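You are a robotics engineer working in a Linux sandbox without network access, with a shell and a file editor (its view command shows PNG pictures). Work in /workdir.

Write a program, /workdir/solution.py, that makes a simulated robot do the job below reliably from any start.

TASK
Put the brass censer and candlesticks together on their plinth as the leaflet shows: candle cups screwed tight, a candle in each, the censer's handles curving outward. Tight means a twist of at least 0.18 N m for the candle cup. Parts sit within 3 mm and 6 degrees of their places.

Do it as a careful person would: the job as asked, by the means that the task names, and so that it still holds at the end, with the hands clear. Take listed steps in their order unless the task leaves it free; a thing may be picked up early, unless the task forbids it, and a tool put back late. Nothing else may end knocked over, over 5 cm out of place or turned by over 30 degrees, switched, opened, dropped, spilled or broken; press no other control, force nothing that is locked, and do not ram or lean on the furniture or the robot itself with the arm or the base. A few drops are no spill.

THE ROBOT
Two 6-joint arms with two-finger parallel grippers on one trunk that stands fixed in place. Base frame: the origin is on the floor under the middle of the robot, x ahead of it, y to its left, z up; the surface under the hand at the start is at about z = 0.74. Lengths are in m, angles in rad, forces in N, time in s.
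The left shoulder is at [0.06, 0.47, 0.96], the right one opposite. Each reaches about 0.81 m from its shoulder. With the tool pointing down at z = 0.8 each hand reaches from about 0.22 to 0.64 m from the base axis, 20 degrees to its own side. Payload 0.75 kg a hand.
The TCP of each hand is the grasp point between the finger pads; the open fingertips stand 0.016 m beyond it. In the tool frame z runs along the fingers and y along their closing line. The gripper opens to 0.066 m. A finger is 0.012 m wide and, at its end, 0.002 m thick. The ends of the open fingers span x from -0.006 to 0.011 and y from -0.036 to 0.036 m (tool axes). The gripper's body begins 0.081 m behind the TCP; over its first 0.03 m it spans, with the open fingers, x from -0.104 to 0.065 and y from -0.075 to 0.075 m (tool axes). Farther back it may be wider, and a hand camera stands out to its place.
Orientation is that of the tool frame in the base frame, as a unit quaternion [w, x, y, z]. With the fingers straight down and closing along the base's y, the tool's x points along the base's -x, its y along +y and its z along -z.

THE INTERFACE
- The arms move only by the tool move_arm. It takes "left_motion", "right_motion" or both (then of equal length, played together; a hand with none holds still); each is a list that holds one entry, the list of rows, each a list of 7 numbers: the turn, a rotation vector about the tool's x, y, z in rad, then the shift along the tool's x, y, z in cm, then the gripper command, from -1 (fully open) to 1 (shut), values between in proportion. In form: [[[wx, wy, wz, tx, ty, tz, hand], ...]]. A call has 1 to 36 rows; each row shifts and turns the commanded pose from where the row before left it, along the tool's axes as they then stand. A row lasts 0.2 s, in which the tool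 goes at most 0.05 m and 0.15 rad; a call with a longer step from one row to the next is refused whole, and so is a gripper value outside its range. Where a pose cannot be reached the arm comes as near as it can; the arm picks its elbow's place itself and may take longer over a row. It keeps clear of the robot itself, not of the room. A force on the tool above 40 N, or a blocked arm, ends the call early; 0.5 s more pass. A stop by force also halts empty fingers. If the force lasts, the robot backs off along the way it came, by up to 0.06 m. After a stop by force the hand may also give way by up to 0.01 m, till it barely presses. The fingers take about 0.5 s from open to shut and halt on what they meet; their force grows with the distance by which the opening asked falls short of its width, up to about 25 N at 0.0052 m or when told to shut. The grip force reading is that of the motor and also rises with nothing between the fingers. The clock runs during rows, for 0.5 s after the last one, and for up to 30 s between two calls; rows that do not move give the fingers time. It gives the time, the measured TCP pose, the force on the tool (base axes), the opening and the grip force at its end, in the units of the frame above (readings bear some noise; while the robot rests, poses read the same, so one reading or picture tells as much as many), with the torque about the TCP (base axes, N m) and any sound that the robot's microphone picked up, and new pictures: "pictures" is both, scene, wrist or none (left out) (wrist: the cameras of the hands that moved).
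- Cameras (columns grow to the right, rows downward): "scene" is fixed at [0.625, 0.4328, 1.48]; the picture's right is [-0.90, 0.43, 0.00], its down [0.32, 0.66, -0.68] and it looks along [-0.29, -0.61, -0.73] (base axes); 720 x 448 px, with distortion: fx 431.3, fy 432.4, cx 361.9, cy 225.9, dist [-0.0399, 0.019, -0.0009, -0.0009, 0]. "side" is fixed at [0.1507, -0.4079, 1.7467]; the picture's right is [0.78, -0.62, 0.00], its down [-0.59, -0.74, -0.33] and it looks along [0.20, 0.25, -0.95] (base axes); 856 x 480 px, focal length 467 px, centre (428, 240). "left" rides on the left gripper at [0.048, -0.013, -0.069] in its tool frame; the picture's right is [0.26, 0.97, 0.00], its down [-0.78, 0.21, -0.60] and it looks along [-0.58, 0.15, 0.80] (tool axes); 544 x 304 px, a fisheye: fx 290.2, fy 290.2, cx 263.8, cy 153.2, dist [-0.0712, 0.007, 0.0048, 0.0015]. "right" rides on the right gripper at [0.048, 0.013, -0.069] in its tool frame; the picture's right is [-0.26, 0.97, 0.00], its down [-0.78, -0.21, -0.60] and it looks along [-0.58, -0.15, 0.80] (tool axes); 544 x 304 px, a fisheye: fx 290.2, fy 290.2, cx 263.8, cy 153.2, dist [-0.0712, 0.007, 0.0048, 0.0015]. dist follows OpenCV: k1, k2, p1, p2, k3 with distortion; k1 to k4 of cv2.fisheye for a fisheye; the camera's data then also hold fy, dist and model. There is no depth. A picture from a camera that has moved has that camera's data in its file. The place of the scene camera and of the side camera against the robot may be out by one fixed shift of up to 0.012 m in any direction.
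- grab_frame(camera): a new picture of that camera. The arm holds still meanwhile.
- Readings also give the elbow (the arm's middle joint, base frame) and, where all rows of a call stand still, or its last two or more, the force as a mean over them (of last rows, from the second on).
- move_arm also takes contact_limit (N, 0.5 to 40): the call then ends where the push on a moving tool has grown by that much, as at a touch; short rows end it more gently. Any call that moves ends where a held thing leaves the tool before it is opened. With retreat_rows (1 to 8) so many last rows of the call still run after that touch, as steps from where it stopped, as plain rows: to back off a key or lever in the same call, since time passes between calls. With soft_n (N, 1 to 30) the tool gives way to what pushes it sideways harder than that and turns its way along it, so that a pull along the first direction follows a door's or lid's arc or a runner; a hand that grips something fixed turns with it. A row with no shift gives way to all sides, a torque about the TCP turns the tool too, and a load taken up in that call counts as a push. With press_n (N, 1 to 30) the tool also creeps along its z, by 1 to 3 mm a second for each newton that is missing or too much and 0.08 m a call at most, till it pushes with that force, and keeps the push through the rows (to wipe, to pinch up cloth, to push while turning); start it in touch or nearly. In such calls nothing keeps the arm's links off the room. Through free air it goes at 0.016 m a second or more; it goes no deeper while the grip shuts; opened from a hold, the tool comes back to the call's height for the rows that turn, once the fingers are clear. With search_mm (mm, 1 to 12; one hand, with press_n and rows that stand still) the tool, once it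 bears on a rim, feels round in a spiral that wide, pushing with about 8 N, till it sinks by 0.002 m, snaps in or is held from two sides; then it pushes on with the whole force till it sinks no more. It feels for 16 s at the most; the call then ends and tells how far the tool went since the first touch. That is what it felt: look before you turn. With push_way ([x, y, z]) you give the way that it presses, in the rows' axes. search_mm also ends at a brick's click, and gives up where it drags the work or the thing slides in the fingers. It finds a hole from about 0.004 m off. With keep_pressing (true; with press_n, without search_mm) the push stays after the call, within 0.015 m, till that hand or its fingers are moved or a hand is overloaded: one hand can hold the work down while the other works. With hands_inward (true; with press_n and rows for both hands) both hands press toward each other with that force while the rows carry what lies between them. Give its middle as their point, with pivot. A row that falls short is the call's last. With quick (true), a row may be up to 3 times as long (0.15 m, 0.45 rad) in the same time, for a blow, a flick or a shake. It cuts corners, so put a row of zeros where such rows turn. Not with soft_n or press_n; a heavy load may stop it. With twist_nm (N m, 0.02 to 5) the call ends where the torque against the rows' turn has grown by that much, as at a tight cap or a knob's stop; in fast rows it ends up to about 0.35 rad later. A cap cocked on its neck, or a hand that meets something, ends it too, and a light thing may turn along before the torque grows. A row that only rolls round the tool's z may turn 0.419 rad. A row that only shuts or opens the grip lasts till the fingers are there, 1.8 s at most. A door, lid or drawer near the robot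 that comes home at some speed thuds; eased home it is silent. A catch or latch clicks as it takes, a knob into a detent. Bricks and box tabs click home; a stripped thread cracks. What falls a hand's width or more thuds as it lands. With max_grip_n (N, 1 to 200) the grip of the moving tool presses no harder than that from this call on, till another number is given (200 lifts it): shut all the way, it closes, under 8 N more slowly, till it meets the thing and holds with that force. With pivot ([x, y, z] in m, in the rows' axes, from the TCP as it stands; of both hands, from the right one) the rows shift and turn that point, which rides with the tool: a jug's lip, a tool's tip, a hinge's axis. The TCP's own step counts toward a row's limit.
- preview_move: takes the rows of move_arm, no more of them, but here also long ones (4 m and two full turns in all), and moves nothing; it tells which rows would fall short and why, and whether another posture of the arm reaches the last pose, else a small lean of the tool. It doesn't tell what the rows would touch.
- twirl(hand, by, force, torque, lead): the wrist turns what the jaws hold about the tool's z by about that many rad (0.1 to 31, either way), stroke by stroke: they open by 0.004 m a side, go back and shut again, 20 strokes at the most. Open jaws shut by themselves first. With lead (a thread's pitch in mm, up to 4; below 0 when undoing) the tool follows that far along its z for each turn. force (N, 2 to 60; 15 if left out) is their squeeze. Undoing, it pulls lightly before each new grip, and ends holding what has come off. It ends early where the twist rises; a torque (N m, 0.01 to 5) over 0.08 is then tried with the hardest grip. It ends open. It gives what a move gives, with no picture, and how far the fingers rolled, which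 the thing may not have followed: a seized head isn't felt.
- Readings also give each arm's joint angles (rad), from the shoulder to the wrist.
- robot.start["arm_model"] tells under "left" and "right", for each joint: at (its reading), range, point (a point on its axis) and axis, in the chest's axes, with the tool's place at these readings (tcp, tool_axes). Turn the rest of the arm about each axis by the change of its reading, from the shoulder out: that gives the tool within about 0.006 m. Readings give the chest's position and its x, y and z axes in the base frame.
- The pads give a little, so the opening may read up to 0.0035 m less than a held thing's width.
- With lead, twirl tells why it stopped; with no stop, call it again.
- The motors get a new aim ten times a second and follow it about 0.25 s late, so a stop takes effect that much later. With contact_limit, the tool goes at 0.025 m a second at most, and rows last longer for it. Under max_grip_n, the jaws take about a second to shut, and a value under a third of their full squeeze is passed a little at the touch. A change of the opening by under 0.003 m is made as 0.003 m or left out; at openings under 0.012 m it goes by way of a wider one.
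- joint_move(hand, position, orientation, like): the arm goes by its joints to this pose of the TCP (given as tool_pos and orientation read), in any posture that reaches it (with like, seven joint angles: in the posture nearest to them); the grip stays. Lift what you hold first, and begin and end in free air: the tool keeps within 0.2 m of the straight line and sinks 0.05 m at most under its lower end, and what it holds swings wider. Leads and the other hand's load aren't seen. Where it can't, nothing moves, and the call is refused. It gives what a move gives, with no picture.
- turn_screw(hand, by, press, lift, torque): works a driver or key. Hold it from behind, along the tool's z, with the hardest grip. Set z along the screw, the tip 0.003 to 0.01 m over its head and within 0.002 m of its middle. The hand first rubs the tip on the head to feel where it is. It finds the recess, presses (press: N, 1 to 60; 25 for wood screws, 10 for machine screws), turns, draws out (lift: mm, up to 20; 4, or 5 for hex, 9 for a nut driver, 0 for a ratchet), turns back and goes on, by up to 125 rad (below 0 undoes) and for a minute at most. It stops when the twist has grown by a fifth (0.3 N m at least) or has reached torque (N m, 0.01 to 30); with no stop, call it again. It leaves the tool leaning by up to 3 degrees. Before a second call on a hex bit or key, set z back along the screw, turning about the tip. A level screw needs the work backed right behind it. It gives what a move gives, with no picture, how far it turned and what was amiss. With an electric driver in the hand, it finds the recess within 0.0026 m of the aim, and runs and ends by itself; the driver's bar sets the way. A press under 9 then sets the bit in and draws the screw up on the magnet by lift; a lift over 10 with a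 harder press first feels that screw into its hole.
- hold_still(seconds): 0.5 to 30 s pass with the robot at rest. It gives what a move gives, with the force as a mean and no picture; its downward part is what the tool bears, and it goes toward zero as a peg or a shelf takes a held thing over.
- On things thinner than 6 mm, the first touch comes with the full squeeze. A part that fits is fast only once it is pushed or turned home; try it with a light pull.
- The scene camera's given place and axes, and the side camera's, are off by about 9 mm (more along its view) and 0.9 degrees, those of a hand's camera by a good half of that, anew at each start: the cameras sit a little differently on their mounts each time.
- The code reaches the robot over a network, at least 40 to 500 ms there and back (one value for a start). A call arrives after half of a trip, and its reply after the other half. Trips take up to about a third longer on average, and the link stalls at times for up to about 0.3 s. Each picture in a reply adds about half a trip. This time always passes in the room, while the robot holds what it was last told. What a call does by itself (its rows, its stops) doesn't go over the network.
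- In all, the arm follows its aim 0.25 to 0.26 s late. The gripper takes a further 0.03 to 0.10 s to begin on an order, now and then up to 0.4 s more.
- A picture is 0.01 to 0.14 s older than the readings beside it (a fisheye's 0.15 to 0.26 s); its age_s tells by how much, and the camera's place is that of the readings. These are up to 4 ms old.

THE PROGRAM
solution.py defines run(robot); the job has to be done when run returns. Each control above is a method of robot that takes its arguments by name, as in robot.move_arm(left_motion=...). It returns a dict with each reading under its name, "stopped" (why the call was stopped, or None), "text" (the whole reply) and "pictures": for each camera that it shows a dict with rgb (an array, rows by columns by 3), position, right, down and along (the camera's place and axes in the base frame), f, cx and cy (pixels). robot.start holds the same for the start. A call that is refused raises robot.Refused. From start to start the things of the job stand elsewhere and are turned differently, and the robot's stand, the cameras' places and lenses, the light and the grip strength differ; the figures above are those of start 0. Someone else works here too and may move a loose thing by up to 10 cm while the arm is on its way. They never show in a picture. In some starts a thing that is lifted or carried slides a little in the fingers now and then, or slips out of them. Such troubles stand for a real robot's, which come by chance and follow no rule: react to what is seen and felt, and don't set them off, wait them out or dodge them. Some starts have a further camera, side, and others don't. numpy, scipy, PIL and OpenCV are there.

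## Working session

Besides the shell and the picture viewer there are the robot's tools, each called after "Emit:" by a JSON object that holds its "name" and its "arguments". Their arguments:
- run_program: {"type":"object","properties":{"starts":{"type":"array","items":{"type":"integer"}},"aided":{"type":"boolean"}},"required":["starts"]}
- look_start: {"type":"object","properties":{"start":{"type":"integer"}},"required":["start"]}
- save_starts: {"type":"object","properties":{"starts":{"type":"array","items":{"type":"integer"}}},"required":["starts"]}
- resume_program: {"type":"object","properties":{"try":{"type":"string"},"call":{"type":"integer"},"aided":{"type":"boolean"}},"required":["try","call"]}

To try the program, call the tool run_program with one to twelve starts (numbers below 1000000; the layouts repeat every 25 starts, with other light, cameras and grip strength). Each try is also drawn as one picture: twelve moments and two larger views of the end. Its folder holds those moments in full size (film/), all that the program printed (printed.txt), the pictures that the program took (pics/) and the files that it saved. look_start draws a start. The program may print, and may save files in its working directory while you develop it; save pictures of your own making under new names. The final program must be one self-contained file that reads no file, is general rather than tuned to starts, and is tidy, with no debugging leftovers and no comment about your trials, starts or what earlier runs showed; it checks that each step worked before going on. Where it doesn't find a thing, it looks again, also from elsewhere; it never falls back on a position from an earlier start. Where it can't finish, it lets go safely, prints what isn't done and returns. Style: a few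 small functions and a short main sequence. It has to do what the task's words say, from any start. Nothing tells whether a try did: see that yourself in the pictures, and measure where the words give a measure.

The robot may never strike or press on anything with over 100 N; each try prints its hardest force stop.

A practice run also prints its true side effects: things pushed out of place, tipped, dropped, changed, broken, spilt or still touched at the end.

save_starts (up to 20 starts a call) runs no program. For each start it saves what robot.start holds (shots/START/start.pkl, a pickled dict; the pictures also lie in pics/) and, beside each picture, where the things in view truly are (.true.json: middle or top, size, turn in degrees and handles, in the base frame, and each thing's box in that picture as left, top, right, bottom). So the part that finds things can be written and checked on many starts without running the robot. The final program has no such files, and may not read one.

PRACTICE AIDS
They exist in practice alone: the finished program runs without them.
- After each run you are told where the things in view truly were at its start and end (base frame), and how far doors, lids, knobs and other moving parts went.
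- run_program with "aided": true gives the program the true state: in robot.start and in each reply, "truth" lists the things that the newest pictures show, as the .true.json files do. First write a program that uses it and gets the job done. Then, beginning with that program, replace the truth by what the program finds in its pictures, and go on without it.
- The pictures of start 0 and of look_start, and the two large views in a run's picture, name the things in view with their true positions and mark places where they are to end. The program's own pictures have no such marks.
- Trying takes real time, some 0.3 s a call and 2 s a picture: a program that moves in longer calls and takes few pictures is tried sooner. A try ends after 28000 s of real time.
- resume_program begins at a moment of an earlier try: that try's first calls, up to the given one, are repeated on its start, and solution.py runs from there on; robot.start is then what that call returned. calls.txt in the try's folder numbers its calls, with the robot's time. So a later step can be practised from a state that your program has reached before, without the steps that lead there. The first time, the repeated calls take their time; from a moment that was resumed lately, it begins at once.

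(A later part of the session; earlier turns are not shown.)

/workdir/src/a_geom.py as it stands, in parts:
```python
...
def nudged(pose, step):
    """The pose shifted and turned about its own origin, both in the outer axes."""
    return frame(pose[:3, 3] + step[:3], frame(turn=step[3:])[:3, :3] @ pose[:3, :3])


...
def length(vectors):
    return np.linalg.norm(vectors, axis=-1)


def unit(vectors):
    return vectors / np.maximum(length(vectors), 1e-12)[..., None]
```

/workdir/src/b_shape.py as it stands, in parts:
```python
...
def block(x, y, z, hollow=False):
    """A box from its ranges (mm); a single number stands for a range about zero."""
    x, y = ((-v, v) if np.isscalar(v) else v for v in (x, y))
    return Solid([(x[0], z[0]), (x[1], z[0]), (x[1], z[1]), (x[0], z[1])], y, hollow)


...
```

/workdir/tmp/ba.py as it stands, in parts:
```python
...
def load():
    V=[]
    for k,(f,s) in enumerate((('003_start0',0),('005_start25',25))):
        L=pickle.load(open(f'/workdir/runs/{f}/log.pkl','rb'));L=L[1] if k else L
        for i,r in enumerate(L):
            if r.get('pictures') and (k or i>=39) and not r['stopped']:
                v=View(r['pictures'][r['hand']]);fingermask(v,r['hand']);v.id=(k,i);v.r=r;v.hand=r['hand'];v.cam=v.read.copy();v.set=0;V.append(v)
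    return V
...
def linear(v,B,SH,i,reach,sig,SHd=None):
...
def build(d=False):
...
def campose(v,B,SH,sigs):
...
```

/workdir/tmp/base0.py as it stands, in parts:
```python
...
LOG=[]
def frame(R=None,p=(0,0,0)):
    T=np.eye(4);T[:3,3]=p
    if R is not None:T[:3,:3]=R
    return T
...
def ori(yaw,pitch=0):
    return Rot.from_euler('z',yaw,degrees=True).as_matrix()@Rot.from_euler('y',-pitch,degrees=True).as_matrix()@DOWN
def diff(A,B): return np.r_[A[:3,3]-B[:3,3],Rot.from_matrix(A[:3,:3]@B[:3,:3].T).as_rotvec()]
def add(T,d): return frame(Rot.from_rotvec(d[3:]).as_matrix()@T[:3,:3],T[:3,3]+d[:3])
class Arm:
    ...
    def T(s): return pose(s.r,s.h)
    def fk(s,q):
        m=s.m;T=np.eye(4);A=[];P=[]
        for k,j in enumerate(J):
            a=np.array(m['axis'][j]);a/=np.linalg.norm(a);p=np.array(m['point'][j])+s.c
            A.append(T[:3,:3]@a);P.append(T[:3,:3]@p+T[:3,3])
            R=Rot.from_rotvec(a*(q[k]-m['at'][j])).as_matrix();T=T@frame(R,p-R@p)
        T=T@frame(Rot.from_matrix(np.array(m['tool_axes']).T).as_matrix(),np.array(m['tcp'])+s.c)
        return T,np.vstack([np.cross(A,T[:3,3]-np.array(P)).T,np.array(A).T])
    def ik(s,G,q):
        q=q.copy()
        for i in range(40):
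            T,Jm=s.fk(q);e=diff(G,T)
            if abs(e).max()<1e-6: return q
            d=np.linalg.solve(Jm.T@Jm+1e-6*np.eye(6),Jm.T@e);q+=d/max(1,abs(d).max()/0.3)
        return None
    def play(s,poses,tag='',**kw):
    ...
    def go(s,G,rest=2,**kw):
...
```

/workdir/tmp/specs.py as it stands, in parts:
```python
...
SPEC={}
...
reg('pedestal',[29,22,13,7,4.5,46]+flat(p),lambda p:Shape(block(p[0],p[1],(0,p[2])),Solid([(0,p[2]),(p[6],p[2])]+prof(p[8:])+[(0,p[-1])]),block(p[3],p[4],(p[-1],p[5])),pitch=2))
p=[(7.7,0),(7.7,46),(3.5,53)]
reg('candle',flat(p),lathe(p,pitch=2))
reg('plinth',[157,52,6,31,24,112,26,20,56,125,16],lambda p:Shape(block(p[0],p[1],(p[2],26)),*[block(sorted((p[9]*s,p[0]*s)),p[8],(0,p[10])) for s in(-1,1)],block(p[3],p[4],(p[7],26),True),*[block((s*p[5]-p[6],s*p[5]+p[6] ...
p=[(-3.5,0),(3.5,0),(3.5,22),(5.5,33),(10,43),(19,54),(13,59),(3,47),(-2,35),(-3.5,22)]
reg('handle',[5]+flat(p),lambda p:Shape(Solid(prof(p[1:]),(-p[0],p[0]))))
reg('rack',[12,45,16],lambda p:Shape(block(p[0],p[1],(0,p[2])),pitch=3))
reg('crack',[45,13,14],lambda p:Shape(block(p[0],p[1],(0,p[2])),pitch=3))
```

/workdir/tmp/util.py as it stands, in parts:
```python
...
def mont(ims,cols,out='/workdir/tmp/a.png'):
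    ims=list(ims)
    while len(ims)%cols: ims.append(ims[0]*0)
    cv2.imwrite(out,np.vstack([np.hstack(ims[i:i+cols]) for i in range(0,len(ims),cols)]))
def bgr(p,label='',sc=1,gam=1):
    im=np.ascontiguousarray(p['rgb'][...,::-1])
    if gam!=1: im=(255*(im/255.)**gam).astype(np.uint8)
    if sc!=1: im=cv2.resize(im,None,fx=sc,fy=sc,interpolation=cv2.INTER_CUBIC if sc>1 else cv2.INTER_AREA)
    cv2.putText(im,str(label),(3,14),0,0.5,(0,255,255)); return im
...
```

View /workdir/tmp/a.png

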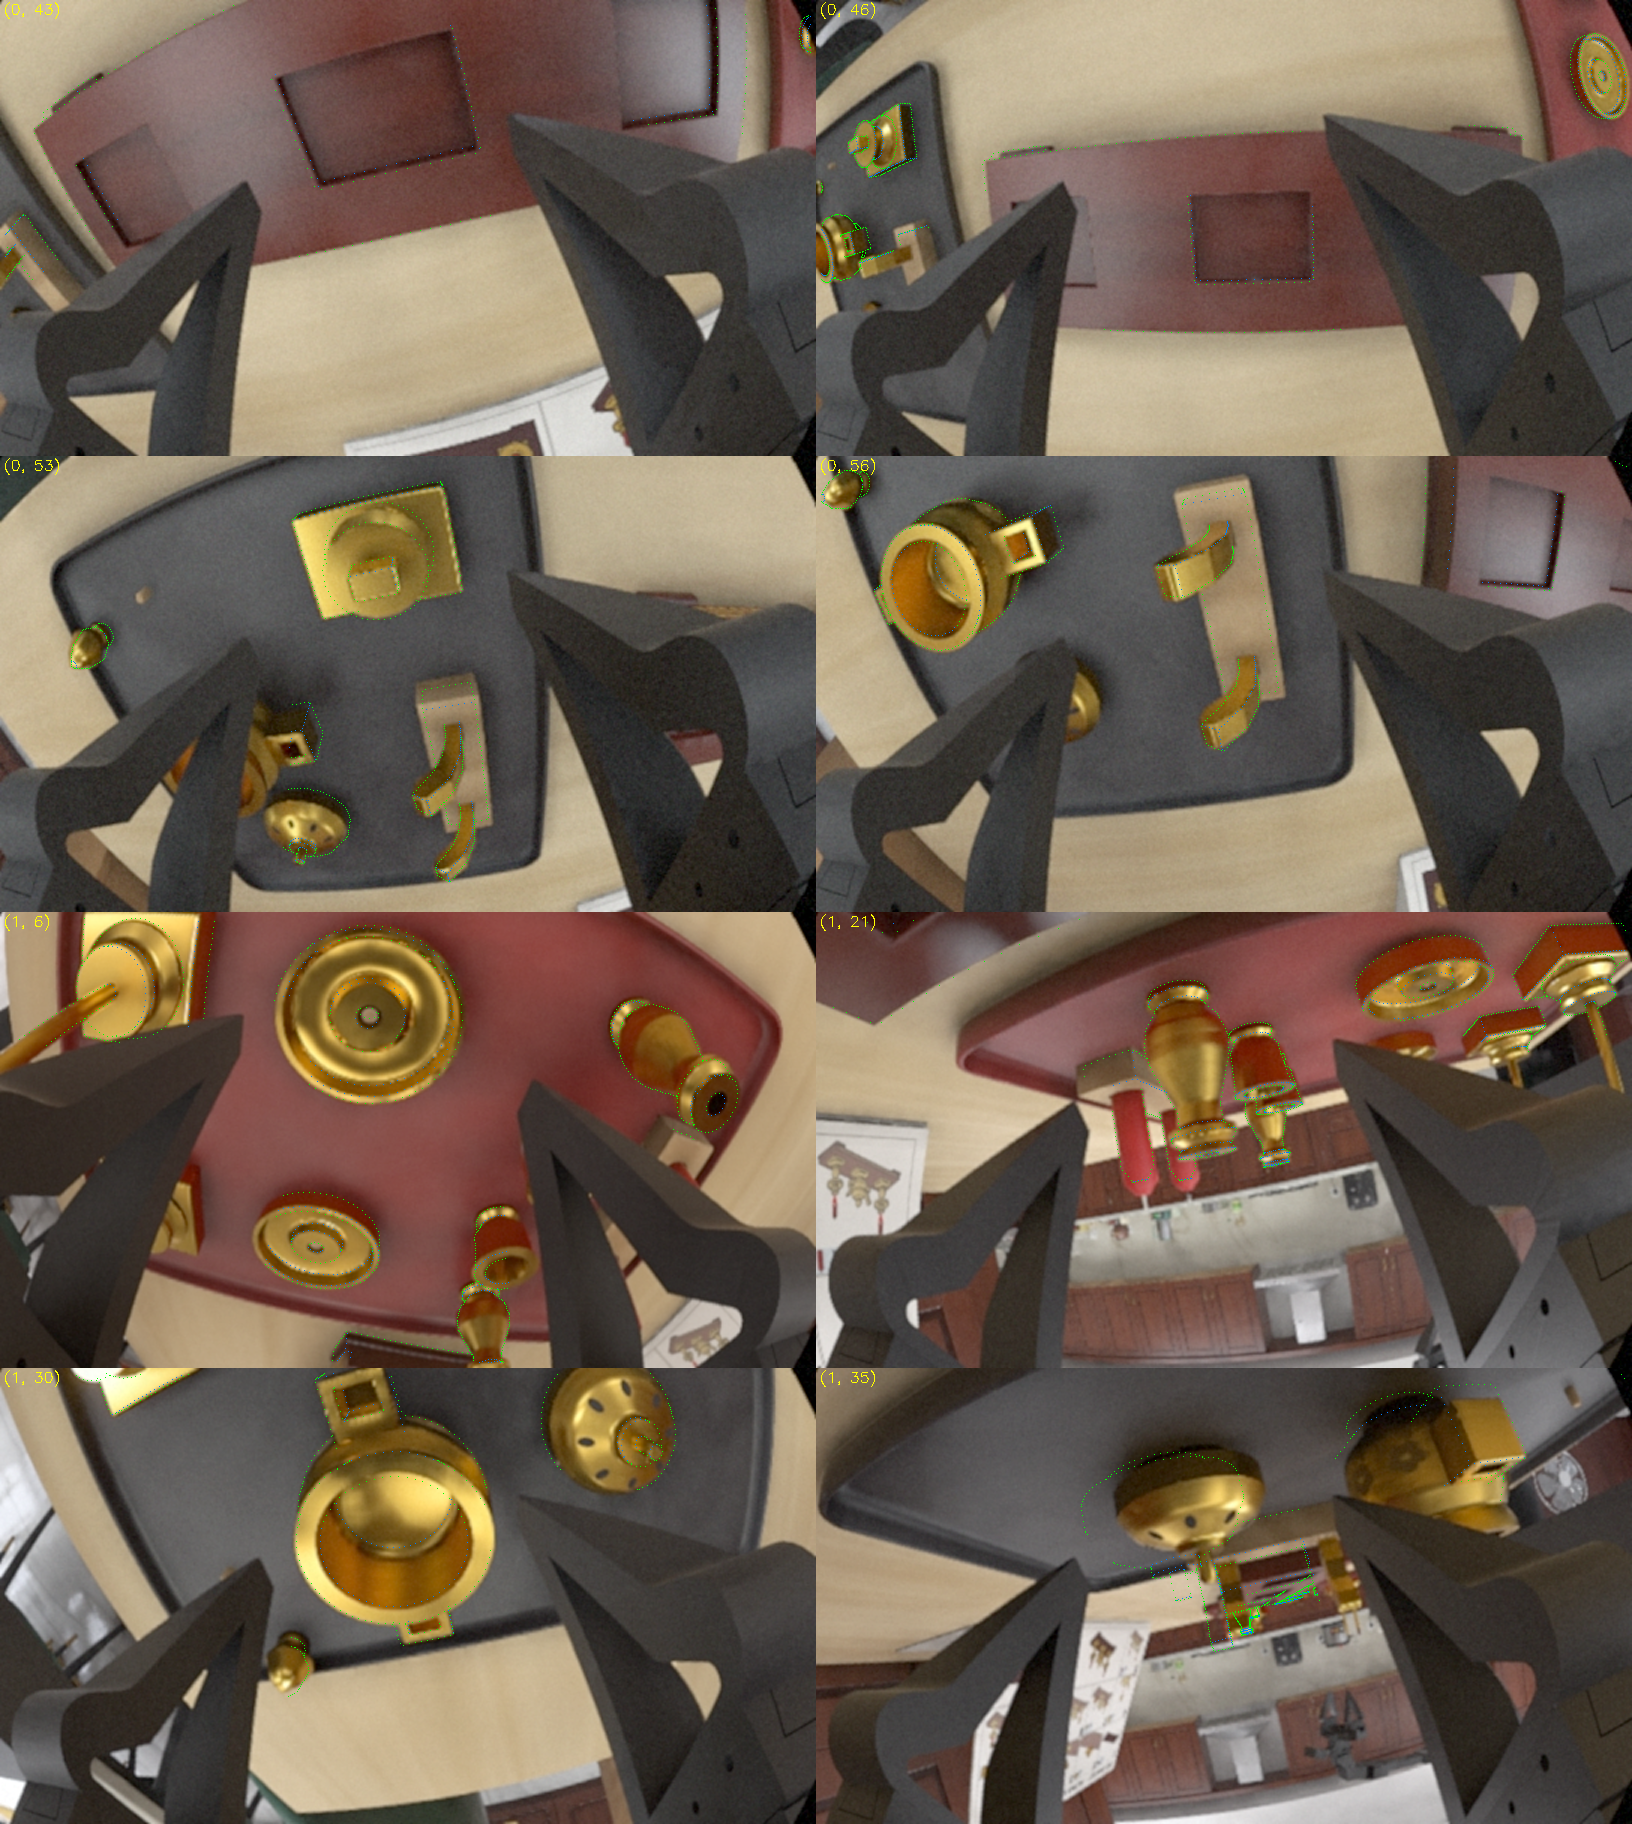

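```bash
cd /workdir && cat > tmp/kin.py <<'E'
from ba import *
import base0
S0=pickle.load(open('/workdir/shots/0/start.pkl','rb'))
class R0: start=S0
ARM={h:base0.Arm(R0,h) for h in('left','right')}
def design(v,terms):
    A=ARM[v.hand];q=np.array(v.r[v.hand+'_joint angles'])[base0.J];T,Jm=A.fk(q)
    Jc=Jm.copy();Jc[:3]+=np.cross(Jm[3:].T,v.read[:3,3]-T[:3,3]).T
    R=T[:3,:3];cols={}
    cols['mount']=(np.block([[R,0*R],[0*R,R]]),[.004]*3+[.01]*3)
    cols['off']=(Jc,[.02]*6)
    sh=np.array([.06,.47 if v.hand=='left' else -.47]);el=np.array(v.r[v.hand+'_elbow']);wr=T[:3,3]-.2*T[:3,2];g=T[:3,3]-.1*T[:3,2]
    rad=unit(wr[:2]-sh);d=lambda p:(p[:2]-sh)@rad
    t1=(0.8*d(el)/2+0.8*(d(el)+d(wr))/2+1.0*d(g));t2=0.8*(d(wr)-d(el))/2+1.0*(d(g)-d(el));t4=-(d(g)-d(wr))
    cols['sag']=(np.c_[Jc[:,1]*t1,Jc[:,2]*t2,Jc[:,4]*t4],[.05,.05,.3])
    qc=A.ik(v.r['cmd'] if not isinstance(v.r['cmd'],tuple) else frame(v.r['cmd'][0],v.r['cmd'][1]),q)
    lag=(q-qc) if qc is not None and not(v.id[0]==0 and v.hand=='left') else q*0
    cols['lag']=(Jc*np.clip(lag,-.03,.03),[1.]*6)
    cols['dir']=(Jc*np.sign(v.dq),[.005]*6)
    cols['gain']=(Jc*(q-[.6,.4,1.5,0,1.3,.5]),[.02]*6)
    cols['base']=(np.vstack([np.c_[np.eye(3),np.cross(np.eye(3),v.read[:3,3]-[*sh,.96]).T],np.c_[np.zeros((3,3)),np.eye(3)]]),[.004]*3+[.005]*3)
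    return np.hstack([cols[t][0] for t in terms]),np.concatenate([cols[t][1] for t in terms])
def kinfit(Vs,terms,show=True):
    D=[design(v,terms) for v in Vs];A=np.array([d[0] for d in D]);pr=D[0][1];y=np.array([gap(v.cam,v.read) for v in Vs])
    sg=np.array([.001]*3+[.005]*3);w=np.ones(len(Vs))
    for it in range(12):
        Aw=(A/sg[:,None]*w[:,None,None]).reshape(-1,len(pr));yw=(y/sg*w[:,None]).ravel()
        x=np.linalg.solve(Aw.T@Aw+np.diag(1/pr**2),Aw.T@yw);res=y-A@x;e=length(res/sg);w=1/np.sqrt(1+(e/3)**4)
    if show: print(terms,'rms',np.sqrt((res[w>.4]**2).mean(0))*[1e3,1e3,1e3,57,57,57],'out',[v.id[1] for v,k in zip(Vs,w) if k<=.4]);
    if show>1: print('   ',x*1000)
    return A@x,w
def groups(V):
    for k in sorted({v.id[0] for v in V}):
        for h in ('right','left'):
            Vs=[v for v in V if v.id[0]==k and v.hand==h];prev=np.zeros(6)
            for v in Vs:
                q=np.array(v.r[h+'_joint angles'])[base0.J];v.dq=q-prev;prev=q
            if Vs: yield Vs
def restore():
    V=load();cams,B,ps=pickle.load(open('/workdir/tmp/ba.pkl','rb'))
    for v in V: v.cam=cams[v.id]
    for n in ps:
        if len(ps[n])==len(SPEC[n][0]) and n not in sys.argv: SPEC[n][0]=ps[n]
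    return V,B
def save(V,B): pickle.dump(({v.id:v.cam for v in V},B,{n:p for n,(p,f) in SPEC.items()}),open('/workdir/tmp/ba.pkl','wb'))
if __name__=='__main__':
    V,B=restore();SH,_=build()
    for Vs in groups(V):
        print(Vs[0].id,len(Vs))
        for t in (['mount','off'],['mount','off','sag'],['mount','off','sag','lag'],['mount','off','sag','dir'],['mount','off','sag','gain'],['mount','off','sag','base']): kinfit(Vs,t,2 if t[-1] in('sag','lag','dir') and 'v' in sys.argv else 1)
        if 'fix' in sys.argv:
            p,w=kinfit(Vs,['mount','off','sag'],0)
            for v,d,k in zip(Vs,p,w):
                if k<.4: v.cam=nudged(v.read,d);print(v.id,campose(v,B,SH,[4,4,3,3,2,2,1.5]))
    save(V,B)
E
cat > tmp/ba2.py <<'E'
from kin import *
def bundle(V,B,sigs,ssd=0.7):
  for sig in sigs:
    SH,SHd=build(True);idx={};n=0
    for name in SPEC: idx[name]=n+np.arange(len(SPEC[name][0]));n+=len(idx[name])
    ib=n;n+=6*len(B);ic=n;n+=6*len(V);H=np.zeros((n,n));g=np.zeros(n);stat={}
    for k,v in enumerate(V):
        for i in range(len(B)):
            if getattr(v,'only',None) is not None and i not in v.only: continue
            if length(B[i][1][:3,3]-v.cam[:3,3])>(0.4 if B[i][0]=='plinth' else 0.27): continue
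            o=linear(v,B,SH,i,max(3,round(2.5*sig)),sig,SHd)
            if not o: continue
            r,W,G,X,Js=o;J=np.c_[Js,G,np.cross(X-B[i][1][:3,3],G),-G,-np.cross(X-v.cam[:3,3],G)]
            ii=np.r_[idx[B[i][0]],ib+6*i+np.arange(6),ic+6*k+np.arange(6)]
            H[np.ix_(ii,ii)]+=J.T*W@J;g[ii]+=J.T@(W*r);s=stat.setdefault(B[i][0],[0,0,0]);s[0]+=W@r**2;s[1]+=W.sum();s[2]+=len(W)
    d=np.ones(n)/ssd**2*10
    for name in SPEC:
        fixed=FIX.get(name,[]);d[idx[name][fixed]]=1e9
    for i,b in enumerate(B):
        d[ib+6*i:ib+6*i+6]=1/np.array([.0003,.0003,1e-6,1e-6,1e-6,.01])**2
        if b[0]=='handle': d[ib+6*i+3:ib+6*i+5]=1/.005**2
        if len(b)>2: d[ib+6*i:ib+6*i+6]=1/np.array([.003,.003,.003,.02,.02,.02])**2
    d[ic:]=np.tile(1/np.array([.003]*3+[.02]*3)**2,len(V))
    x=np.linalg.solve(H+np.diag(d),g)*1.4
    for name in SPEC: SPEC[name][0]=SPEC[name][0]+x[idx[name]]
    for i,b in enumerate(B): b[1]=nudged(b[1],x[ib+6*i:ib+6*i+6])
    for k,v in enumerate(V): v.cam=nudged(v.cam,x[ic+6*k:ic+6*k+6])
  print({k:(round(float(np.sqrt(s[0]/s[1])),2),round(float(s[1]/s[2]),2)) for k,s in stat.items()})
  for name in SPEC: print(name,SPEC[name][0].round(1).tolist())
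FIX={'stem':[1],'cup':[1],'pan':[1],'lid':[1],'finial':[1],'candle':[1],'bowl':[8],'handle':[2,4],'foot':[3]}
if __name__=='__main__':
    V,B=restore()
    bundle(V,B,[float(x) for x in sys.argv[1].split(',')]);save(V,B)
E
cd tmp; sed -i "s/p=\[(7.7,0),(7.7,46),(3.5,53)\]/p=[(8,0),(8,53),(4,60)]/; s/reg('rack',\[12,45,16\]/reg('rack',[13,48,16]/; s/reg('plinth',\[157,52,6,31,24,112,26,20,56,125,16\],lambda p:Shape(block(p\[0\],p\[1\],(p\[2\],26)),\*\[block(sorted((p\[9\]\*s,p\[0\]\*s))/reg('plinth',[157,52,6,31,24,112,26,20,56,125,16,150],lambda p:Shape(block(p[0],p[1],(p[2],26)),*[block(sorted((p[9]*s,p[11]*s))/" specs.py; python3 kin.py fix candle rack | grep -v gain; time python3 ba2.py 3,3,3,2,2,2,1.5,1.5; python3 kin.py v
```

```text
(0, 39) 24
['mount', 'off'] rms [0.95 1.31 1.15 0.25 0.27 0.12] out [42, 43, 44, 47, 48, 51, 53, 56, 57, 58, 59, 60, 61, 62]
['mount', 'off', 'sag'] rms [0.74 1.35 0.93 0.24 0.29 0.12] out [42, 43, 44, 47, 48, 51, 53, 56, 57, 58, 59, 60, 61, 62]
['mount', 'off', 'sag', 'lag'] rms [0.84 1.18 0.84 0.24 0.24 0.1 ] out [42, 43, 44, 47, 48, 51, 53, 56, 57, 58, 59, 60, 61, 62]
['mount', 'off', 'sag', 'dir'] rms [0.79 1.46 0.89 0.15 0.28 0.11] out [42, 43, 44, 47, 48, 51, 53, 56, 57, 58, 59, 60, 61, 62]
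['mount', 'off', 'sag', 'base'] rms [0.61 0.98 0.86 0.23 0.28 0.13] out [42, 43, 44, 47, 48, 51, 53, 56, 57, 58, 59, 60, 61, 62]
(0, 42) (np.float64(0.6536057506436216), 805)
(0, 43) (np.float64(0.6029873576775663), 382)
(0, 44) (np.float64(0.6141229074784901), 457)
(0, 47) (np.float64(0.6501293557697589), 1789)
(0, 48) (np.float64(0.666009379787643), 973)
(0, 51) (np.float64(0.6280618557522578), 504)
(0, 53) (np.float64(0.6235094692883398), 889)
(0, 56) (np.float64(0.6010582148707294), 854)
(0, 57) (np.float64(0.6465050506134385), 547)
(0, 58) (np.float64(0.49144054884024363), 299)
(0, 59) (np.float64(0.6255654667789561), 1230)
(0, 60) (np.float64(0.653846070626352), 276)
(0, 61) (np.float64(0.6729405956250268), 192)
(0, 62) (np.float64(0.6332506579766596), 1478)
(0, 64) 12
['mount', 'off'] rms [1.01 1.02 0.76 0.19 0.24 0.14] out [71, 72, 73, 74, 75]
['mount', 'off', 'sag'] rms [1.04 0.98 0.82 0.19 0.23 0.14] out [71, 72, 73, 74, 75]
['mount', 'off', 'sag', 'lag'] rms [1.04 0.98 0.82 0.19 0.23 0.14] out [71, 72, 73, 74, 75]
['mount', 'off', 'sag', 'dir'] rms [1.37 1.65 0.54 0.23 0.42 0.18] out [72, 75]
['mount', 'off', 'sag', 'base'] rms [1.01 0.98 0.62 0.23 0.33 0.2 ] out [72, 75]
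(0, 71) (np.float64(0.5970579995555388), 791)
(0, 72) (np.float64(0.2107959864075702), 576)
(0, 73) (np.float64(0.6380657964441423), 405)
(0, 74) (np.float64(0.5795314699968391), 865)
(0, 75) (np.float64(0.6066707569191107), 1346)
(1, 19) 25
['mount', 'off'] rms [0.98 1.26 1.22 0.38 0.3  0.22] out [19, 24, 25, 30, 32, 33, 34, 35, 37, 39]
['mount', 'off', 'sag'] rms [0.99 1.2  1.17 0.39 0.3  0.22] out [19, 24, 25, 30, 32, 33, 34, 35, 37, 39]
['mount', 'off', 'sag', 'lag'] rms [1.04 1.13 0.95 0.37 0.28 0.22] out [19, 24, 25, 30, 32, 33, 34, 35, 37, 39]
['mount', 'off', 'sag', 'dir'] rms [1.   1.16 1.03 0.39 0.3  0.21] out [19, 24, 25, 30, 32, 33, 34, 35, 37, 39]
['mount', 'off', 'sag', 'base'] rms [1.06 1.06 1.1  0.37 0.28 0.19] out [19, 24, 25, 30, 32, 33, 34, 35, 37, 39]
(1, 19) (np.float64(0.6815374057604553), 829)
(1, 24) (np.float64(0.6796869655263349), 831)
(1, 25) (np.float64(0.6448655126966121), 1754)
(1, 30) (np.float64(0.592808645345873), 566)
(1, 32) (np.float64(0.605932892197675), 347)
(1, 33) (np.float64(0.6184247551227572), 433)
(1, 34) (np.float64(0.6911657086761834), 331)
(1, 35) (np.float64(0.5932364343781109), 1394)
(1, 37) (np.float64(0.6623829066935321), 1831)
(1, 39) (np.float64(0.6219483412022958), 161)
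(1, 0) 19
['mount', 'off'] rms [1.32 1.36 0.88 0.19 0.33 0.12] out [0, 8, 10, 11, 12, 13, 14, 15, 16, 17, 18]
['mount', 'off', 'sag'] rms [1.36 1.33 0.92 0.2  0.32 0.12] out [0, 8, 10, 11, 12, 13, 14, 15, 16, 17, 18]
['mount', 'off', 'sag', 'lag'] rms [1.06 1.13 1.32 0.25 0.29 0.13] out [0, 8, 10, 11, 12, 13, 14, 15, 16, 18]
['mount', 'off', 'sag', 'dir'] rms [1.05 1.29 0.54 0.24 0.36 0.14] out [0, 8, 10, 11, 12, 13, 14, 15, 16, 17, 18]
['mount', 'off', 'sag', 'base'] rms [1.22 0.41 0.88 0.16 0.32 0.11] out [0, 8, 10, 11, 12, 13, 14, 15, 16, 17, 18]
(1, 0) (np.float64(0.6253373324429375), 1244)
(1, 8) (np.float64(0.5919852418106283), 860)
(1, 10) (np.float64(0.4408270038265938), 566)
(1, 11) (np.float64(0.6446019218925836), 399)
(1, 12) (np.float64(0.6300493058656211), 2512)
(1, 13) (np.float64(0.6101579520297742), 2242)
(1, 14) (np.float64(0.5936920778812566), 1842)
(1, 15) (np.float64(0.6174138688665629), 2182)
(1, 16) (np.float64(0.6200402546809171), 2364)
(1, 17) (np.float64(0.6248032856070485), 2874)
(1, 18) (np.float64(0.6777777331302092), 533)
{'plinth': (0.53, 0.69), 'handle': (0.63, 0.63), 'rack': (0.38, 0.71), 'foot': (0.61, 0.66), 'pan': (0.7, 0.58), 'bowl': (0.59, 0.63), 'lid': (0.7, 0.63), 'pedestal': (0.57, 0.69), 'finial': (0.63, 0.68), 'cup': (0.58, 0.64), 'stem': (0.63, 0.68), 'crack': (0.58, 0.58), 'candle': (0.64, 0.68)}
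stem [6.9, 0.0, 10.5, 1.7, 8.1, 5.1, 13.7, 14.3, 13.8, 19.1, 13.2, 24.2, 6.3, 40.7, 8.4, 46.7, 10.6, 50.6, 7.5, 53.0, 9.5, 56.0, 3.6, 56.2]
cup [6.2, 0.0, 9.5, 1.4, 8.1, 2.0, 11.7, 9.4, 12.6, 24.2, 14.3, 28.7, 9.0, 28.5, 9.0, 12.5]
pan [10.0, 0.0, 25.7, 1.0, 27.7, 11.9, 27.2, 11.8, 25.6, 5.8, 13.2, 6.2, 12.2, 10.3, 3.2, 9.7]
foot [24.4, 14.2, 21.5, 13.0, 21.9, 16.6, 15.9, 19.9, 16.5, 26.8, 3.1, 25.2, 2.7, 103.1]
lid [17.2, 0.0, 18.0, 6.0, 22.0, 2.4, 25.9, 13.8, 21.7, 20.9, 8.5, 27.2, 8.3, 29.8, 2.5, 31.0, 2.0, 40.6]
bowl [46.4, 8.7, 17.6, 34.9, 34.4, 43.0, 5.3, 16.6, -0.0, 18.0, 3.5, 27.5, 13.7, 29.3, 23.1, 29.4, 31.3, 24.2, 40.8, 26.9, 49.0, 21.1, 49.0, 18.8, 20.1]
finial [7.8, 0.0, 8.7, 4.9, 4.8, 5.1, 9.3, 6.3, 10.9, 13.8, 6.7, 22.0, 1.1, 29.7]
pedestal [28.0, 21.1, 14.8, 7.3, 4.2, 45.7, 18.0, 13.0, 18.8, 16.4, 12.3, 22.0, 13.4, 27.7, 17.1, 33.8]
candle [8.1, -0.0, 7.9, 53.5, 1.1, 60.6]
plinth [155.4, 51.8, -0.2, 29.2, 22.2, 112.4, 25.1, 25.6, 55.0, 122.6, 14.7, 154.7]
handle [5.6, -5.0, 0.0, 4.6, 0.0, 3.3, 22.8, 5.2, 34.7, 12.9, 43.3, 18.7, 53.0, 13.9, 57.8, 3.0, 49.9, -3.5, 34.8, -4.2, 21.9]
rack [13.9, 49.6, 17.4]
crack [50.0, 15.0, 14.3]
(0, 39) 24
['mount', 'off'] rms [0.87 1.27 1.28 0.26 0.26 0.14] out [39, 41, 46, 47, 48, 59, 60, 61, 62]
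['mount', 'off', 'sag'] rms [0.84 1.24 1.07 0.28 0.23 0.14] out [39, 41, 46, 47, 48, 59, 60, 61, 62]
    [   1.21    4.03   -4.99   -8.85    2.41    0.37    1.95   11.11  -12.72  -11.03   22.22    6.68   -8.12   -8.08 -127.35]
['mount', 'off', 'sag', 'lag'] rms [0.82 1.22 1.07 0.27 0.22 0.14] out [39, 41, 46, 47, 48, 59, 60, 61, 62]
    [   1.33    3.94   -5.06   -8.67    2.39    0.49    2.23   10.46  -10.58  -12.11   21.49    6.82   -6.39  -15.   -106.11  155.     12.01  137.81  204.99  376.22  146.31]
['mount', 'off', 'sag', 'dir'] rms [0.74 1.21 1.05 0.27 0.23 0.15] out [39, 41, 46, 47, 48, 59, 60, 61, 62]
    [   1.16    4.14   -4.98   -8.86    2.44    0.53    2.14   11.51  -11.74  -11.4    22.12    7.06   -8.86   -9.98 -142.41   -1.51    0.06   -0.35    0.67    0.37    0.09]
['mount', 'off', 'sag', 'gain'] rms [0.72 1.14 1.06 0.27 0.24 0.1 ] out [39, 41, 46, 47, 48, 59, 60, 61, 62]
['mount', 'off', 'sag', 'base'] rms [0.72 0.94 0.72 0.24 0.26 0.1 ] out [39, 41, 46, 47, 48, 59, 60, 61, 62]
(0, 64) 12
['mount', 'off'] rms [0.66 0.99 0.77 0.19 0.16 0.08] out [72, 73, 74, 75]
['mount', 'off', 'sag'] rms [0.64 0.93 0.67 0.15 0.17 0.08] out [72, 73, 74, 75]
    [  3.13  -2.48  -3.51  -1.68   4.01   7.03 -12.2   25.3  -14.07  -6.18  58.18 -25.81  -5.41 -44.79 -70.73]
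['mount', 'off', 'sag', 'lag'] rms [0.64 0.93 0.67 0.15 0.17 0.08] out [72, 73, 74, 75]
    [  3.13  -2.48  -3.51  -1.68   4.01   7.03 -12.2   25.3  -14.07  -6.18  58.18 -25.81  -5.41 -44.79 -70.73   0.     0.     0.     0.     0.     0.  ]
['mount', 'off', 'sag', 'dir'] rms [0.68 0.83 0.34 0.13 0.17 0.07] out [72, 73, 74, 75]
    [  3.37  -2.47  -4.04  -2.67   4.11   7.08 -12.36  21.52 -13.32  -5.61  57.43 -26.12   0.89 -48.61 -84.38  -0.17  -1.44  -0.22   1.55  -0.28  -0.16]
['mount', 'off', 'sag', 'gain'] rms [0.69 1.14 0.7  0.17 0.18 0.1 ] out [72, 74, 75]
['mount', 'off', 'sag', 'base'] rms [0.55 0.63 0.59 0.15 0.19 0.09] out [72, 75]
(1, 19) 25
['mount', 'off'] rms [1.11 1.19 1.01 0.27 0.19 0.2 ] out [19, 24, 32, 36, 39]
['mount', 'off', 'sag'] rms [1.04 1.17 0.98 0.27 0.19 0.19] out [19, 24, 32, 36, 39]
    [  4.9    2.14  -7.4   -6.95   0.6    0.74   2.49   9.65 -12.   -12.05  10.32   5.05  -7.71  24.21  34.91]
['mount', 'off', 'sag', 'lag'] rms [1.08 1.11 0.82 0.25 0.17 0.2 ] out [19, 24, 32, 36, 39]
    [  4.86   2.09  -7.4   -6.35   0.43   0.9    2.23   8.46 -11.42 -13.41  10.97   5.69  -5.93  21.22  17.22 180.42  12.12 200.5  156.76 176.87 190.39]
['mount', 'off', 'sag', 'dir'] rms [1.07 1.17 0.94 0.27 0.18 0.17] out [19, 24, 32, 36, 39]
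    [  4.86   2.18  -7.41  -7.31   0.66   0.75   2.57   9.15 -11.23 -12.49  10.09   5.23  -7.2   22.23  50.37   0.12   0.3   -0.22   0.7   -0.87  -0.74]
['mount', 'off', 'sag', 'gain'] rms [0.99 1.16 0.92 0.26 0.21 0.18] out [19, 24, 32, 36, 39]
['mount', 'off', 'sag', 'base'] rms [0.86 1.17 0.9  0.3  0.23 0.19] out [19, 24, 32, 39]
(1, 0) 19
['mount', 'off'] rms [1.   1.57 1.08 0.27 0.2  0.26] out [0, 2, 10, 18]
['mount', 'off', 'sag'] rms [0.84 1.52 0.97 0.27 0.2  0.23] out [0, 2, 10, 18]
    [ -5.23   5.96   1.56  -7.    -1.96   6.11  -9.9   17.69 -13.58  -5.98  57.86 -29.75  -4.03 -28.98 -32.29]
['mount', 'off', 'sag', 'lag'] rms [0.79 1.46 0.82 0.23 0.21 0.24] out [0, 2, 10, 18]
    [ -4.88   5.81   1.32  -7.13  -0.35   5.89 -10.57  19.1  -14.99  -9.69  55.7  -28.62  -5.75 -24.86 -57.23 180.98  33.39  87.97 521.14 340.46 497.24]
['mount', 'off', 'sag', 'dir'] rms [0.8  1.48 0.88 0.29 0.2  0.21] out [0, 2, 10, 18]
    [ -5.03   5.78   1.76  -6.38  -1.36   6.31 -10.22  15.12 -10.74  -6.13  58.26 -30.24  -0.94 -38.78 -34.57  -0.1   -0.53  -1.07   1.78  -1.07  -0.6 ]
['mount', 'off', 'sag', 'gain'] rms [0.92 1.   0.91 0.29 0.25 0.17] out [0, 18]
['mount', 'off', 'sag', 'base'] rms [0.71 0.62 0.75 0.24 0.18 0.14] out [0, 18]
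real	0m15.189s
user	0m15.174s
sys	0m0.216s
```

```bash
cd /workdir
cat tmp/base0.py > solution.py; cat >> solution.py <<'E'
def run(robot):
    try: main(robot)
    finally: pickle.dump((robot.start,LOG),open('log.pkl','wb'))
def main(robot):
    R=Arm(robot,'right');L=Arm(robot,'left')
    print(robot.preview_move(right_motion=[[[0,0,0,0,0,1,-1]]])['text'])
    for A,p in ((L,[0.36,0.3,0.95]),(R,[0.40,-0.3,0.95])):
        A.go(frame(ori(0),p))
        A.r=robot.joint_move(hand=A.h,position=p,orientation=[0,0,1,0]);print(A.r['clock'],diff(A.T,A.cmd)*1000)
    print(A.r['text'][:200])
    L.go(frame(ori(90),[0.42,0.33,0.84]));R.go(frame(ori(0),[0.54,-0.33,0.83]))
    for A in (L,R):
        for g in (-1,-.5,0,.3,.6,1,-1):
            A.g=g;r=A.play([A.cmd]*5,pictures='wrist',tag=('finger',g));print(g,r[A.h+'_gripper_width'],r[A.h+'_finger_force'])
    rng=np.random.default_rng(0)
    for p in ([0.45,-0.19,0.88],[0.47,-0.08,0.9],[0.36,-0.3,0.85]):
        R.go(frame(ori(20),p),rest=4)
        for j in (0,1,2,3,4):
            q=R.ik(R.cmd,R.q);st=[2,4,3,3,3][j]/1000;n=[5,12,8,6,6][j];out=[]
            if p[0]==0.47 and j in (0,3): continue
            for sg in [1]*n+[-1]*(n+3):
                q0=q.copy();q[j]+=sg*st
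                R.play([R.fk((q+q0)/2)[0],R.fk(q)[0]],tag=('hyst',j,sg));out.append(R.ik(R.T,R.q)[j]-q[j])
            print(j,(np.array(out)*1000).round(0).astype(int))
        G=R.cmd.copy()
        for rep in range(2):
            R.go(add(G,np.array([0,0,.02,0,0,0])));R.go(G);o=[]
            for k in range(8):
                R.play([add(R.cmd,np.array([0,0,-.001*i,0,0,0])) for i in (1,2,3)],tag='desc');o.append(diff(R.T,R.cmd)[:3]*1000)
            print(np.array(o).T.round(1))
        for rep in range(4):
            R.go(add(G,np.r_[rng.normal(0,.01,3),0,0,0]));R.go(G);e0=diff(R.T,G)*1000
            q=R.ik(G,R.q);amp=np.array([5,26,14,8,10,8])/1000
            R.play([R.fk(q+amp*(1-k/17)*(1,1,-1,-1)[k%4])[0] for k in range(17)]+[G],tag='dither');print('dither',e0,diff(R.T,G)*1000)
E
```

```text
(no output)
```

Emit:
{"name": "run_program", "arguments": {"starts": [2]}}

```text
start 2: the program ran to its end; ended at 430 s after 359 calls; force stops 0; side effects: none; picture: runs/006_start2/film.png
truly, at the start (base frame, m): rosewood plinth middle [0.437, -0.199, 0.753], turned -98.0 degrees; candlestick foot middle [0.325, 0.165, 0.796], turned -90.0 degrees; candlestick stem middle [0.5, 0.19, 0.772], turned -90.0 degrees; drip pan middle [0.408, 0.165, 0.75], turned -90.0 degrees; red candle middle [0.548, 0.14, 0.777], turned -90.0 degrees; candlestick foot middle [0.325, 0.055, 0.796], turned -90.0 degrees; candlestick stem middle [0.5, 0.03, 0.772], turned -90.0 degrees; drip pan middle [0.408, 0.055, 0.75], turned -90.0 degrees; red candle middle [0.548, 0.08, 0.777], turned -90.0 degrees; censer pedestal middle [0.346, -0.469, 0.767], turned -77.0 degrees; censer bowl middle [0.391, -0.556, 0.769], turned -85.0 degrees; censer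 handle middle [0.402, -0.454, 0.776], turned -85.0 degrees; censer handle middle [0.462, -0.449, 0.776], turned -85.0 degrees; censer lid middle [0.493, -0.561, 0.765], turned 90.0 degrees; lotus bud finial middle [0.296, -0.526, 0.76], turned -36.0 degrees; candle cup middle [0.485, 0.135, 0.758], turned -90.0 degrees
truly, at the end (base frame, m): rosewood plinth middle [0.437, -0.199, 0.753], turned -98.0 degrees; candlestick foot middle [0.325, 0.165, 0.796], turned -90.0 degrees; candlestick stem middle [0.5, 0.19, 0.772], turned -90.0 degrees; drip pan middle [0.408, 0.165, 0.75], turned -90.0 degrees; red candle middle [0.548, 0.14, 0.777], turned -90.0 degrees; candlestick foot middle [0.325, 0.055, 0.796], turned -90.0 degrees; candlestick stem middle [0.5, 0.03, 0.772], turned -90.0 degrees; drip pan middle [0.408, 0.055, 0.75], turned -90.0 degrees; red candle middle [0.548, 0.08, 0.777], turned -90.0 degrees; censer pedestal middle [0.346, -0.469, 0.767], turned -77.0 degrees; censer bowl middle [0.391, -0.556, 0.769], turned -85.0 degrees; censer handle middle [0.402, -0.454, 0.776], turned -85.0 degrees; censer handle middle [0.462, -0.449, 0.776], turned -85.0 degrees; censer lid middle [0.493, -0.561, 0.765], turned 90.0 degrees; lotus bud finial middle [0.296, -0.526, 0.76], turned -36.0 degrees; candle cup middle [0.485, 0.135, 0.758], turned -90.0 degrees
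-0.4 -0.1 -0.1  0.   0.7]
 [-1.6 -1.5 -1.  -1.  -0.9 -0.9 -0.9 -0.7]
 [-8.9 -7.6 -5.  -3.4 -1.9 -2.3 -2.3 -2.3]]
[[ -0.4  -0.5  -0.1   0.4   1.    1.3   1.    0.8]
 [ -1.5  -1.6  -1.1  -0.9  -0.5  -0.2  -0.3  -0.7]
 [-10.   -8.3  -6.6  -4.1  -2.   -1.3  -1.6  -1.9]]
dither [ -1.    -3.35 -17.27 -27.33  32.47  -0.8 ] [ -1.    -1.85 -13.47 -19.35  21.68  -0.74]
dither [ -1.7   -3.85 -14.57 -22.01  25.28  -0.76] [ -3.5   -3.25 -16.07 -23.07  31.18   1.23]
dither [ -2.2   -2.65 -22.97 -28.73  40.34   1.19] [ -1.4   -2.25 -14.77 -21.96  25.3   -4.7 ]
dither [ -4.2   -1.75  -5.97 -11.66  12.88  -4.61] [ -1.5   -2.25 -14.37 -17.75  23.99   1.27]
1 [17 15 14 11 16 12 15 10 11 19 15 21 26 31 37 41 43 47 50 54 58 52 54 59 49 49 51]
2 [15  3 12  6  6  7  5  3  8 13 11 11 15 12 13  2  3  4  6]
4 [ -1  -5  -7 -10  -5   1   5   5   5   7  -4  -1   3  -1   0]
[[ -1.4  -0.7  -0.5  -0.1  -0.3  -0.8  -0.3  -0.3]
 [ -3.4  -2.6  -2.7  -2.2  -2.4  -3.1  -2.5  -2.7]
 [-21.  -19.1 -18.1 -16.1 -16.  -16.7 -14.5 -14.6]]
[[  0.5   1.3   0.4   0.5   1.    0.5   0.3   1.1]
 [ -2.   -1.1  -2.   -2.2  -1.8  -2.1  -2.2  -1.4]
 [-14.5 -12.1 -15.  -14.8 -12.  -11.9 -12.6 -10. ]]
dither [ -0.83  -1.98 -10.87 -14.63  10.64  -1.39] [  0.57  -1.78 -20.87 -28.9   22.32   0.55]
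dither [ -0.53  -2.58  -9.47 -16.97  12.24   0.57] [ -0.33  -2.58 -17.97 -23.34  25.33   0.64]
dither [ -2.33  -1.68 -32.07 -37.93  39.     0.62] [ -0.33  -3.68 -28.37 -38.82  32.79  -3.39]
dither [  1.47  -3.58 -26.27 -37.2   35.11  -3.35] [ -0.93  -3.78 -25.87 -37.22  35.08  -1.38]
0 [-4 -6 -8 -8 -6 -4 -2 -2 -2 -1 -3 -1 -1]
1 [31 26 22 17 13  9 10  8  9  6  7  7 14 17 21 26 29 33 37 41 42 45 43 45 43 45 43]
2 [-10 -11  -9 -10  -8  -5  -7  -8  -5  -2  -1   1   0   2   3   2  -2   0   2]
3 [ -9 -13 -16  -8 -11 -14 -12  -9  -4  -3  -2   0   3   4   4]
4 [ 2  4  1 -2 -6  1  5  5  6 10  9 10 11 14 12]
[[ 3.6  3.1  3.3  3.5  3.9  4.5  3.4  3.5]
 [-0.4 -0.6 -0.7 -0.4 -0.3 -0.  -0.5 -0.4]
 [ 0.4 -0.   0.5  0.2  0.6 -0.6  0.4  0.4]]
[[ 3.4  3.3  3.5  4.   3.2  3.1  4.   4. ]
 [-0.4 -0.7 -0.5 -0.2 -0.8 -0.6 -0.2 -0.1]
 [-0.3 -0.5 -0.3  0.2 -0.2 -0.7 -0.7 -0.6]]
dither [  2.06  -1.72 -12.52 -17.83  23.87   0.71] [  1.26  -1.72  -8.42 -15.08  20.3   -5.18]
dither [ 0.36 -1.82 -3.92 -9.06  9.17 -5.13] [  0.36  -1.92  -7.32 -12.85  18.65   0.76]
dither [ -1.84  -2.72  -7.92 -13.55  22.59   0.77] [  0.86  -1.52  -7.52 -12.89  18.63   3.08]
dither [  2.86  -0.82  -5.32 -10.22  15.04   3.1 ] [ -0.24  -2.32  -7.12 -12.82  18.66  -1.21]
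```

```bash
cd /workdir; D=$(ls -d runs/* | tail -1); head -42 $D/printed.txt | cut -c1-250; python3 - <<E
import sys; sys.path.insert(0,'/workdir/tmp')
from util import *
S,L=pickle.load(open('$D/log.pkl','rb'))
mont([bgr(r['pictures'][r['hand']],r['tag'],1.4,gam=.55) for r in L if r.get('pictures') and r['hand']=='right'][:6],2)
E
```

```text
every row is in reach
4.4 [ 0.3  0.4 -4.7  6.  14.   0. ]
6.9 [ 0.2 -0.4  0.4 -2.   2.  -2. ]
clock: 6.9
left_tool_pos: [0.3597, 0.3006, 0.9448]
left_orientation: [-0.007, 0.0, 1.0, 0.004]
left_contact_force: [6.8, -2.2, 2.4]
left_moment: [0.02, 0.22, 0.05]
left_gripper_width: 0.0659
left_fing
-1 0.0659 0.1
-0.5 0.05 0.1
0 0.0331 0.0
0.3 0.023 0.0
0.6 0.013 0.1
1 0.0 25.5
-1 0.0659 0.2
-1 0.0659 0.1
-0.5 0.05 0.1
0 0.0331 0.1
0.3 0.023 0.0
0.6 0.013 0.1
1 0.0 26.2
-1 0.0659 0.0
0 [-5 -4 -5 -3 -3 -1  1  4  5  4  3  3  4]
1 [32 29 24 22 17 13  9  7  3  5  2  3  9 13 18 22 25 29 33 37 39 43 48 44 47 45 49]
2 [ 1 -1 -2 -4  1 -2 -4 -4 -1  2  4  8  9 10 10 10 11 10 10]
3 [-5 -7 -2 -6 -4 -6 -3  0  2  5  5  8  1  3  6]
4 [ 0 -2 -2 -5 -4 -7 -2  0  4  6  4  8 12 10 11]
[[-1.2 -1.2 -0.5 -0.4 -0.1 -0.1  0.   0.7]
 [-1.6 -1.5 -1.  -1.  -0.9 -0.9 -0.9 -0.7]
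 [-8.9 -7.6 -5.  -3.4 -1.9 -2.3 -2.3 -2.3]]
[[ -0.4  -0.5  -0.1   0.4   1.    1.3   1.    0.8]
 [ -1.5  -1.6  -1.1  -0.9  -0.5  -0.2  -0.3  -0.7]
 [-10.   -8.3  -6.6  -4.1  -2.   -1.3  -1.6  -1.9]]
dither [ -1.    -3.35 -17.27 -27.33  32.47  -0.8 ] [ -1.    -1.85 -13.47 -19.35  21.68  -0.74]
dither [ -1.7   -3.85 -14.57 -22.01  25.28  -0.76] [ -3.5   -3.25 -16.07 -23.07  31.18   1.23]
dither [ -2.2   -2.65 -22.97 -28.73  40.34   1.19] [ -1.4   -2.25 -14.77 -21.96  25.3   -4.7 ]
dither [ -4.2   -1.75  -5.97 -11.66  12.88  -4.61] [ -1.5   -2.25 -14.37 -17.75  23.99   1.27]
1 [17 15 14 11 16 12 15 10 11 19 15 21 26 31 37 41 43 47 50 54 58 52 54 59 49 49 51]
2 [15  3 12  6  6  7  5  3  8 13 11 11 15 12 13  2  3  4  6]
4 [ -1  -5  -7 -10  -5   1   5   5   5   7  -4  -1   3  -1   0]
```

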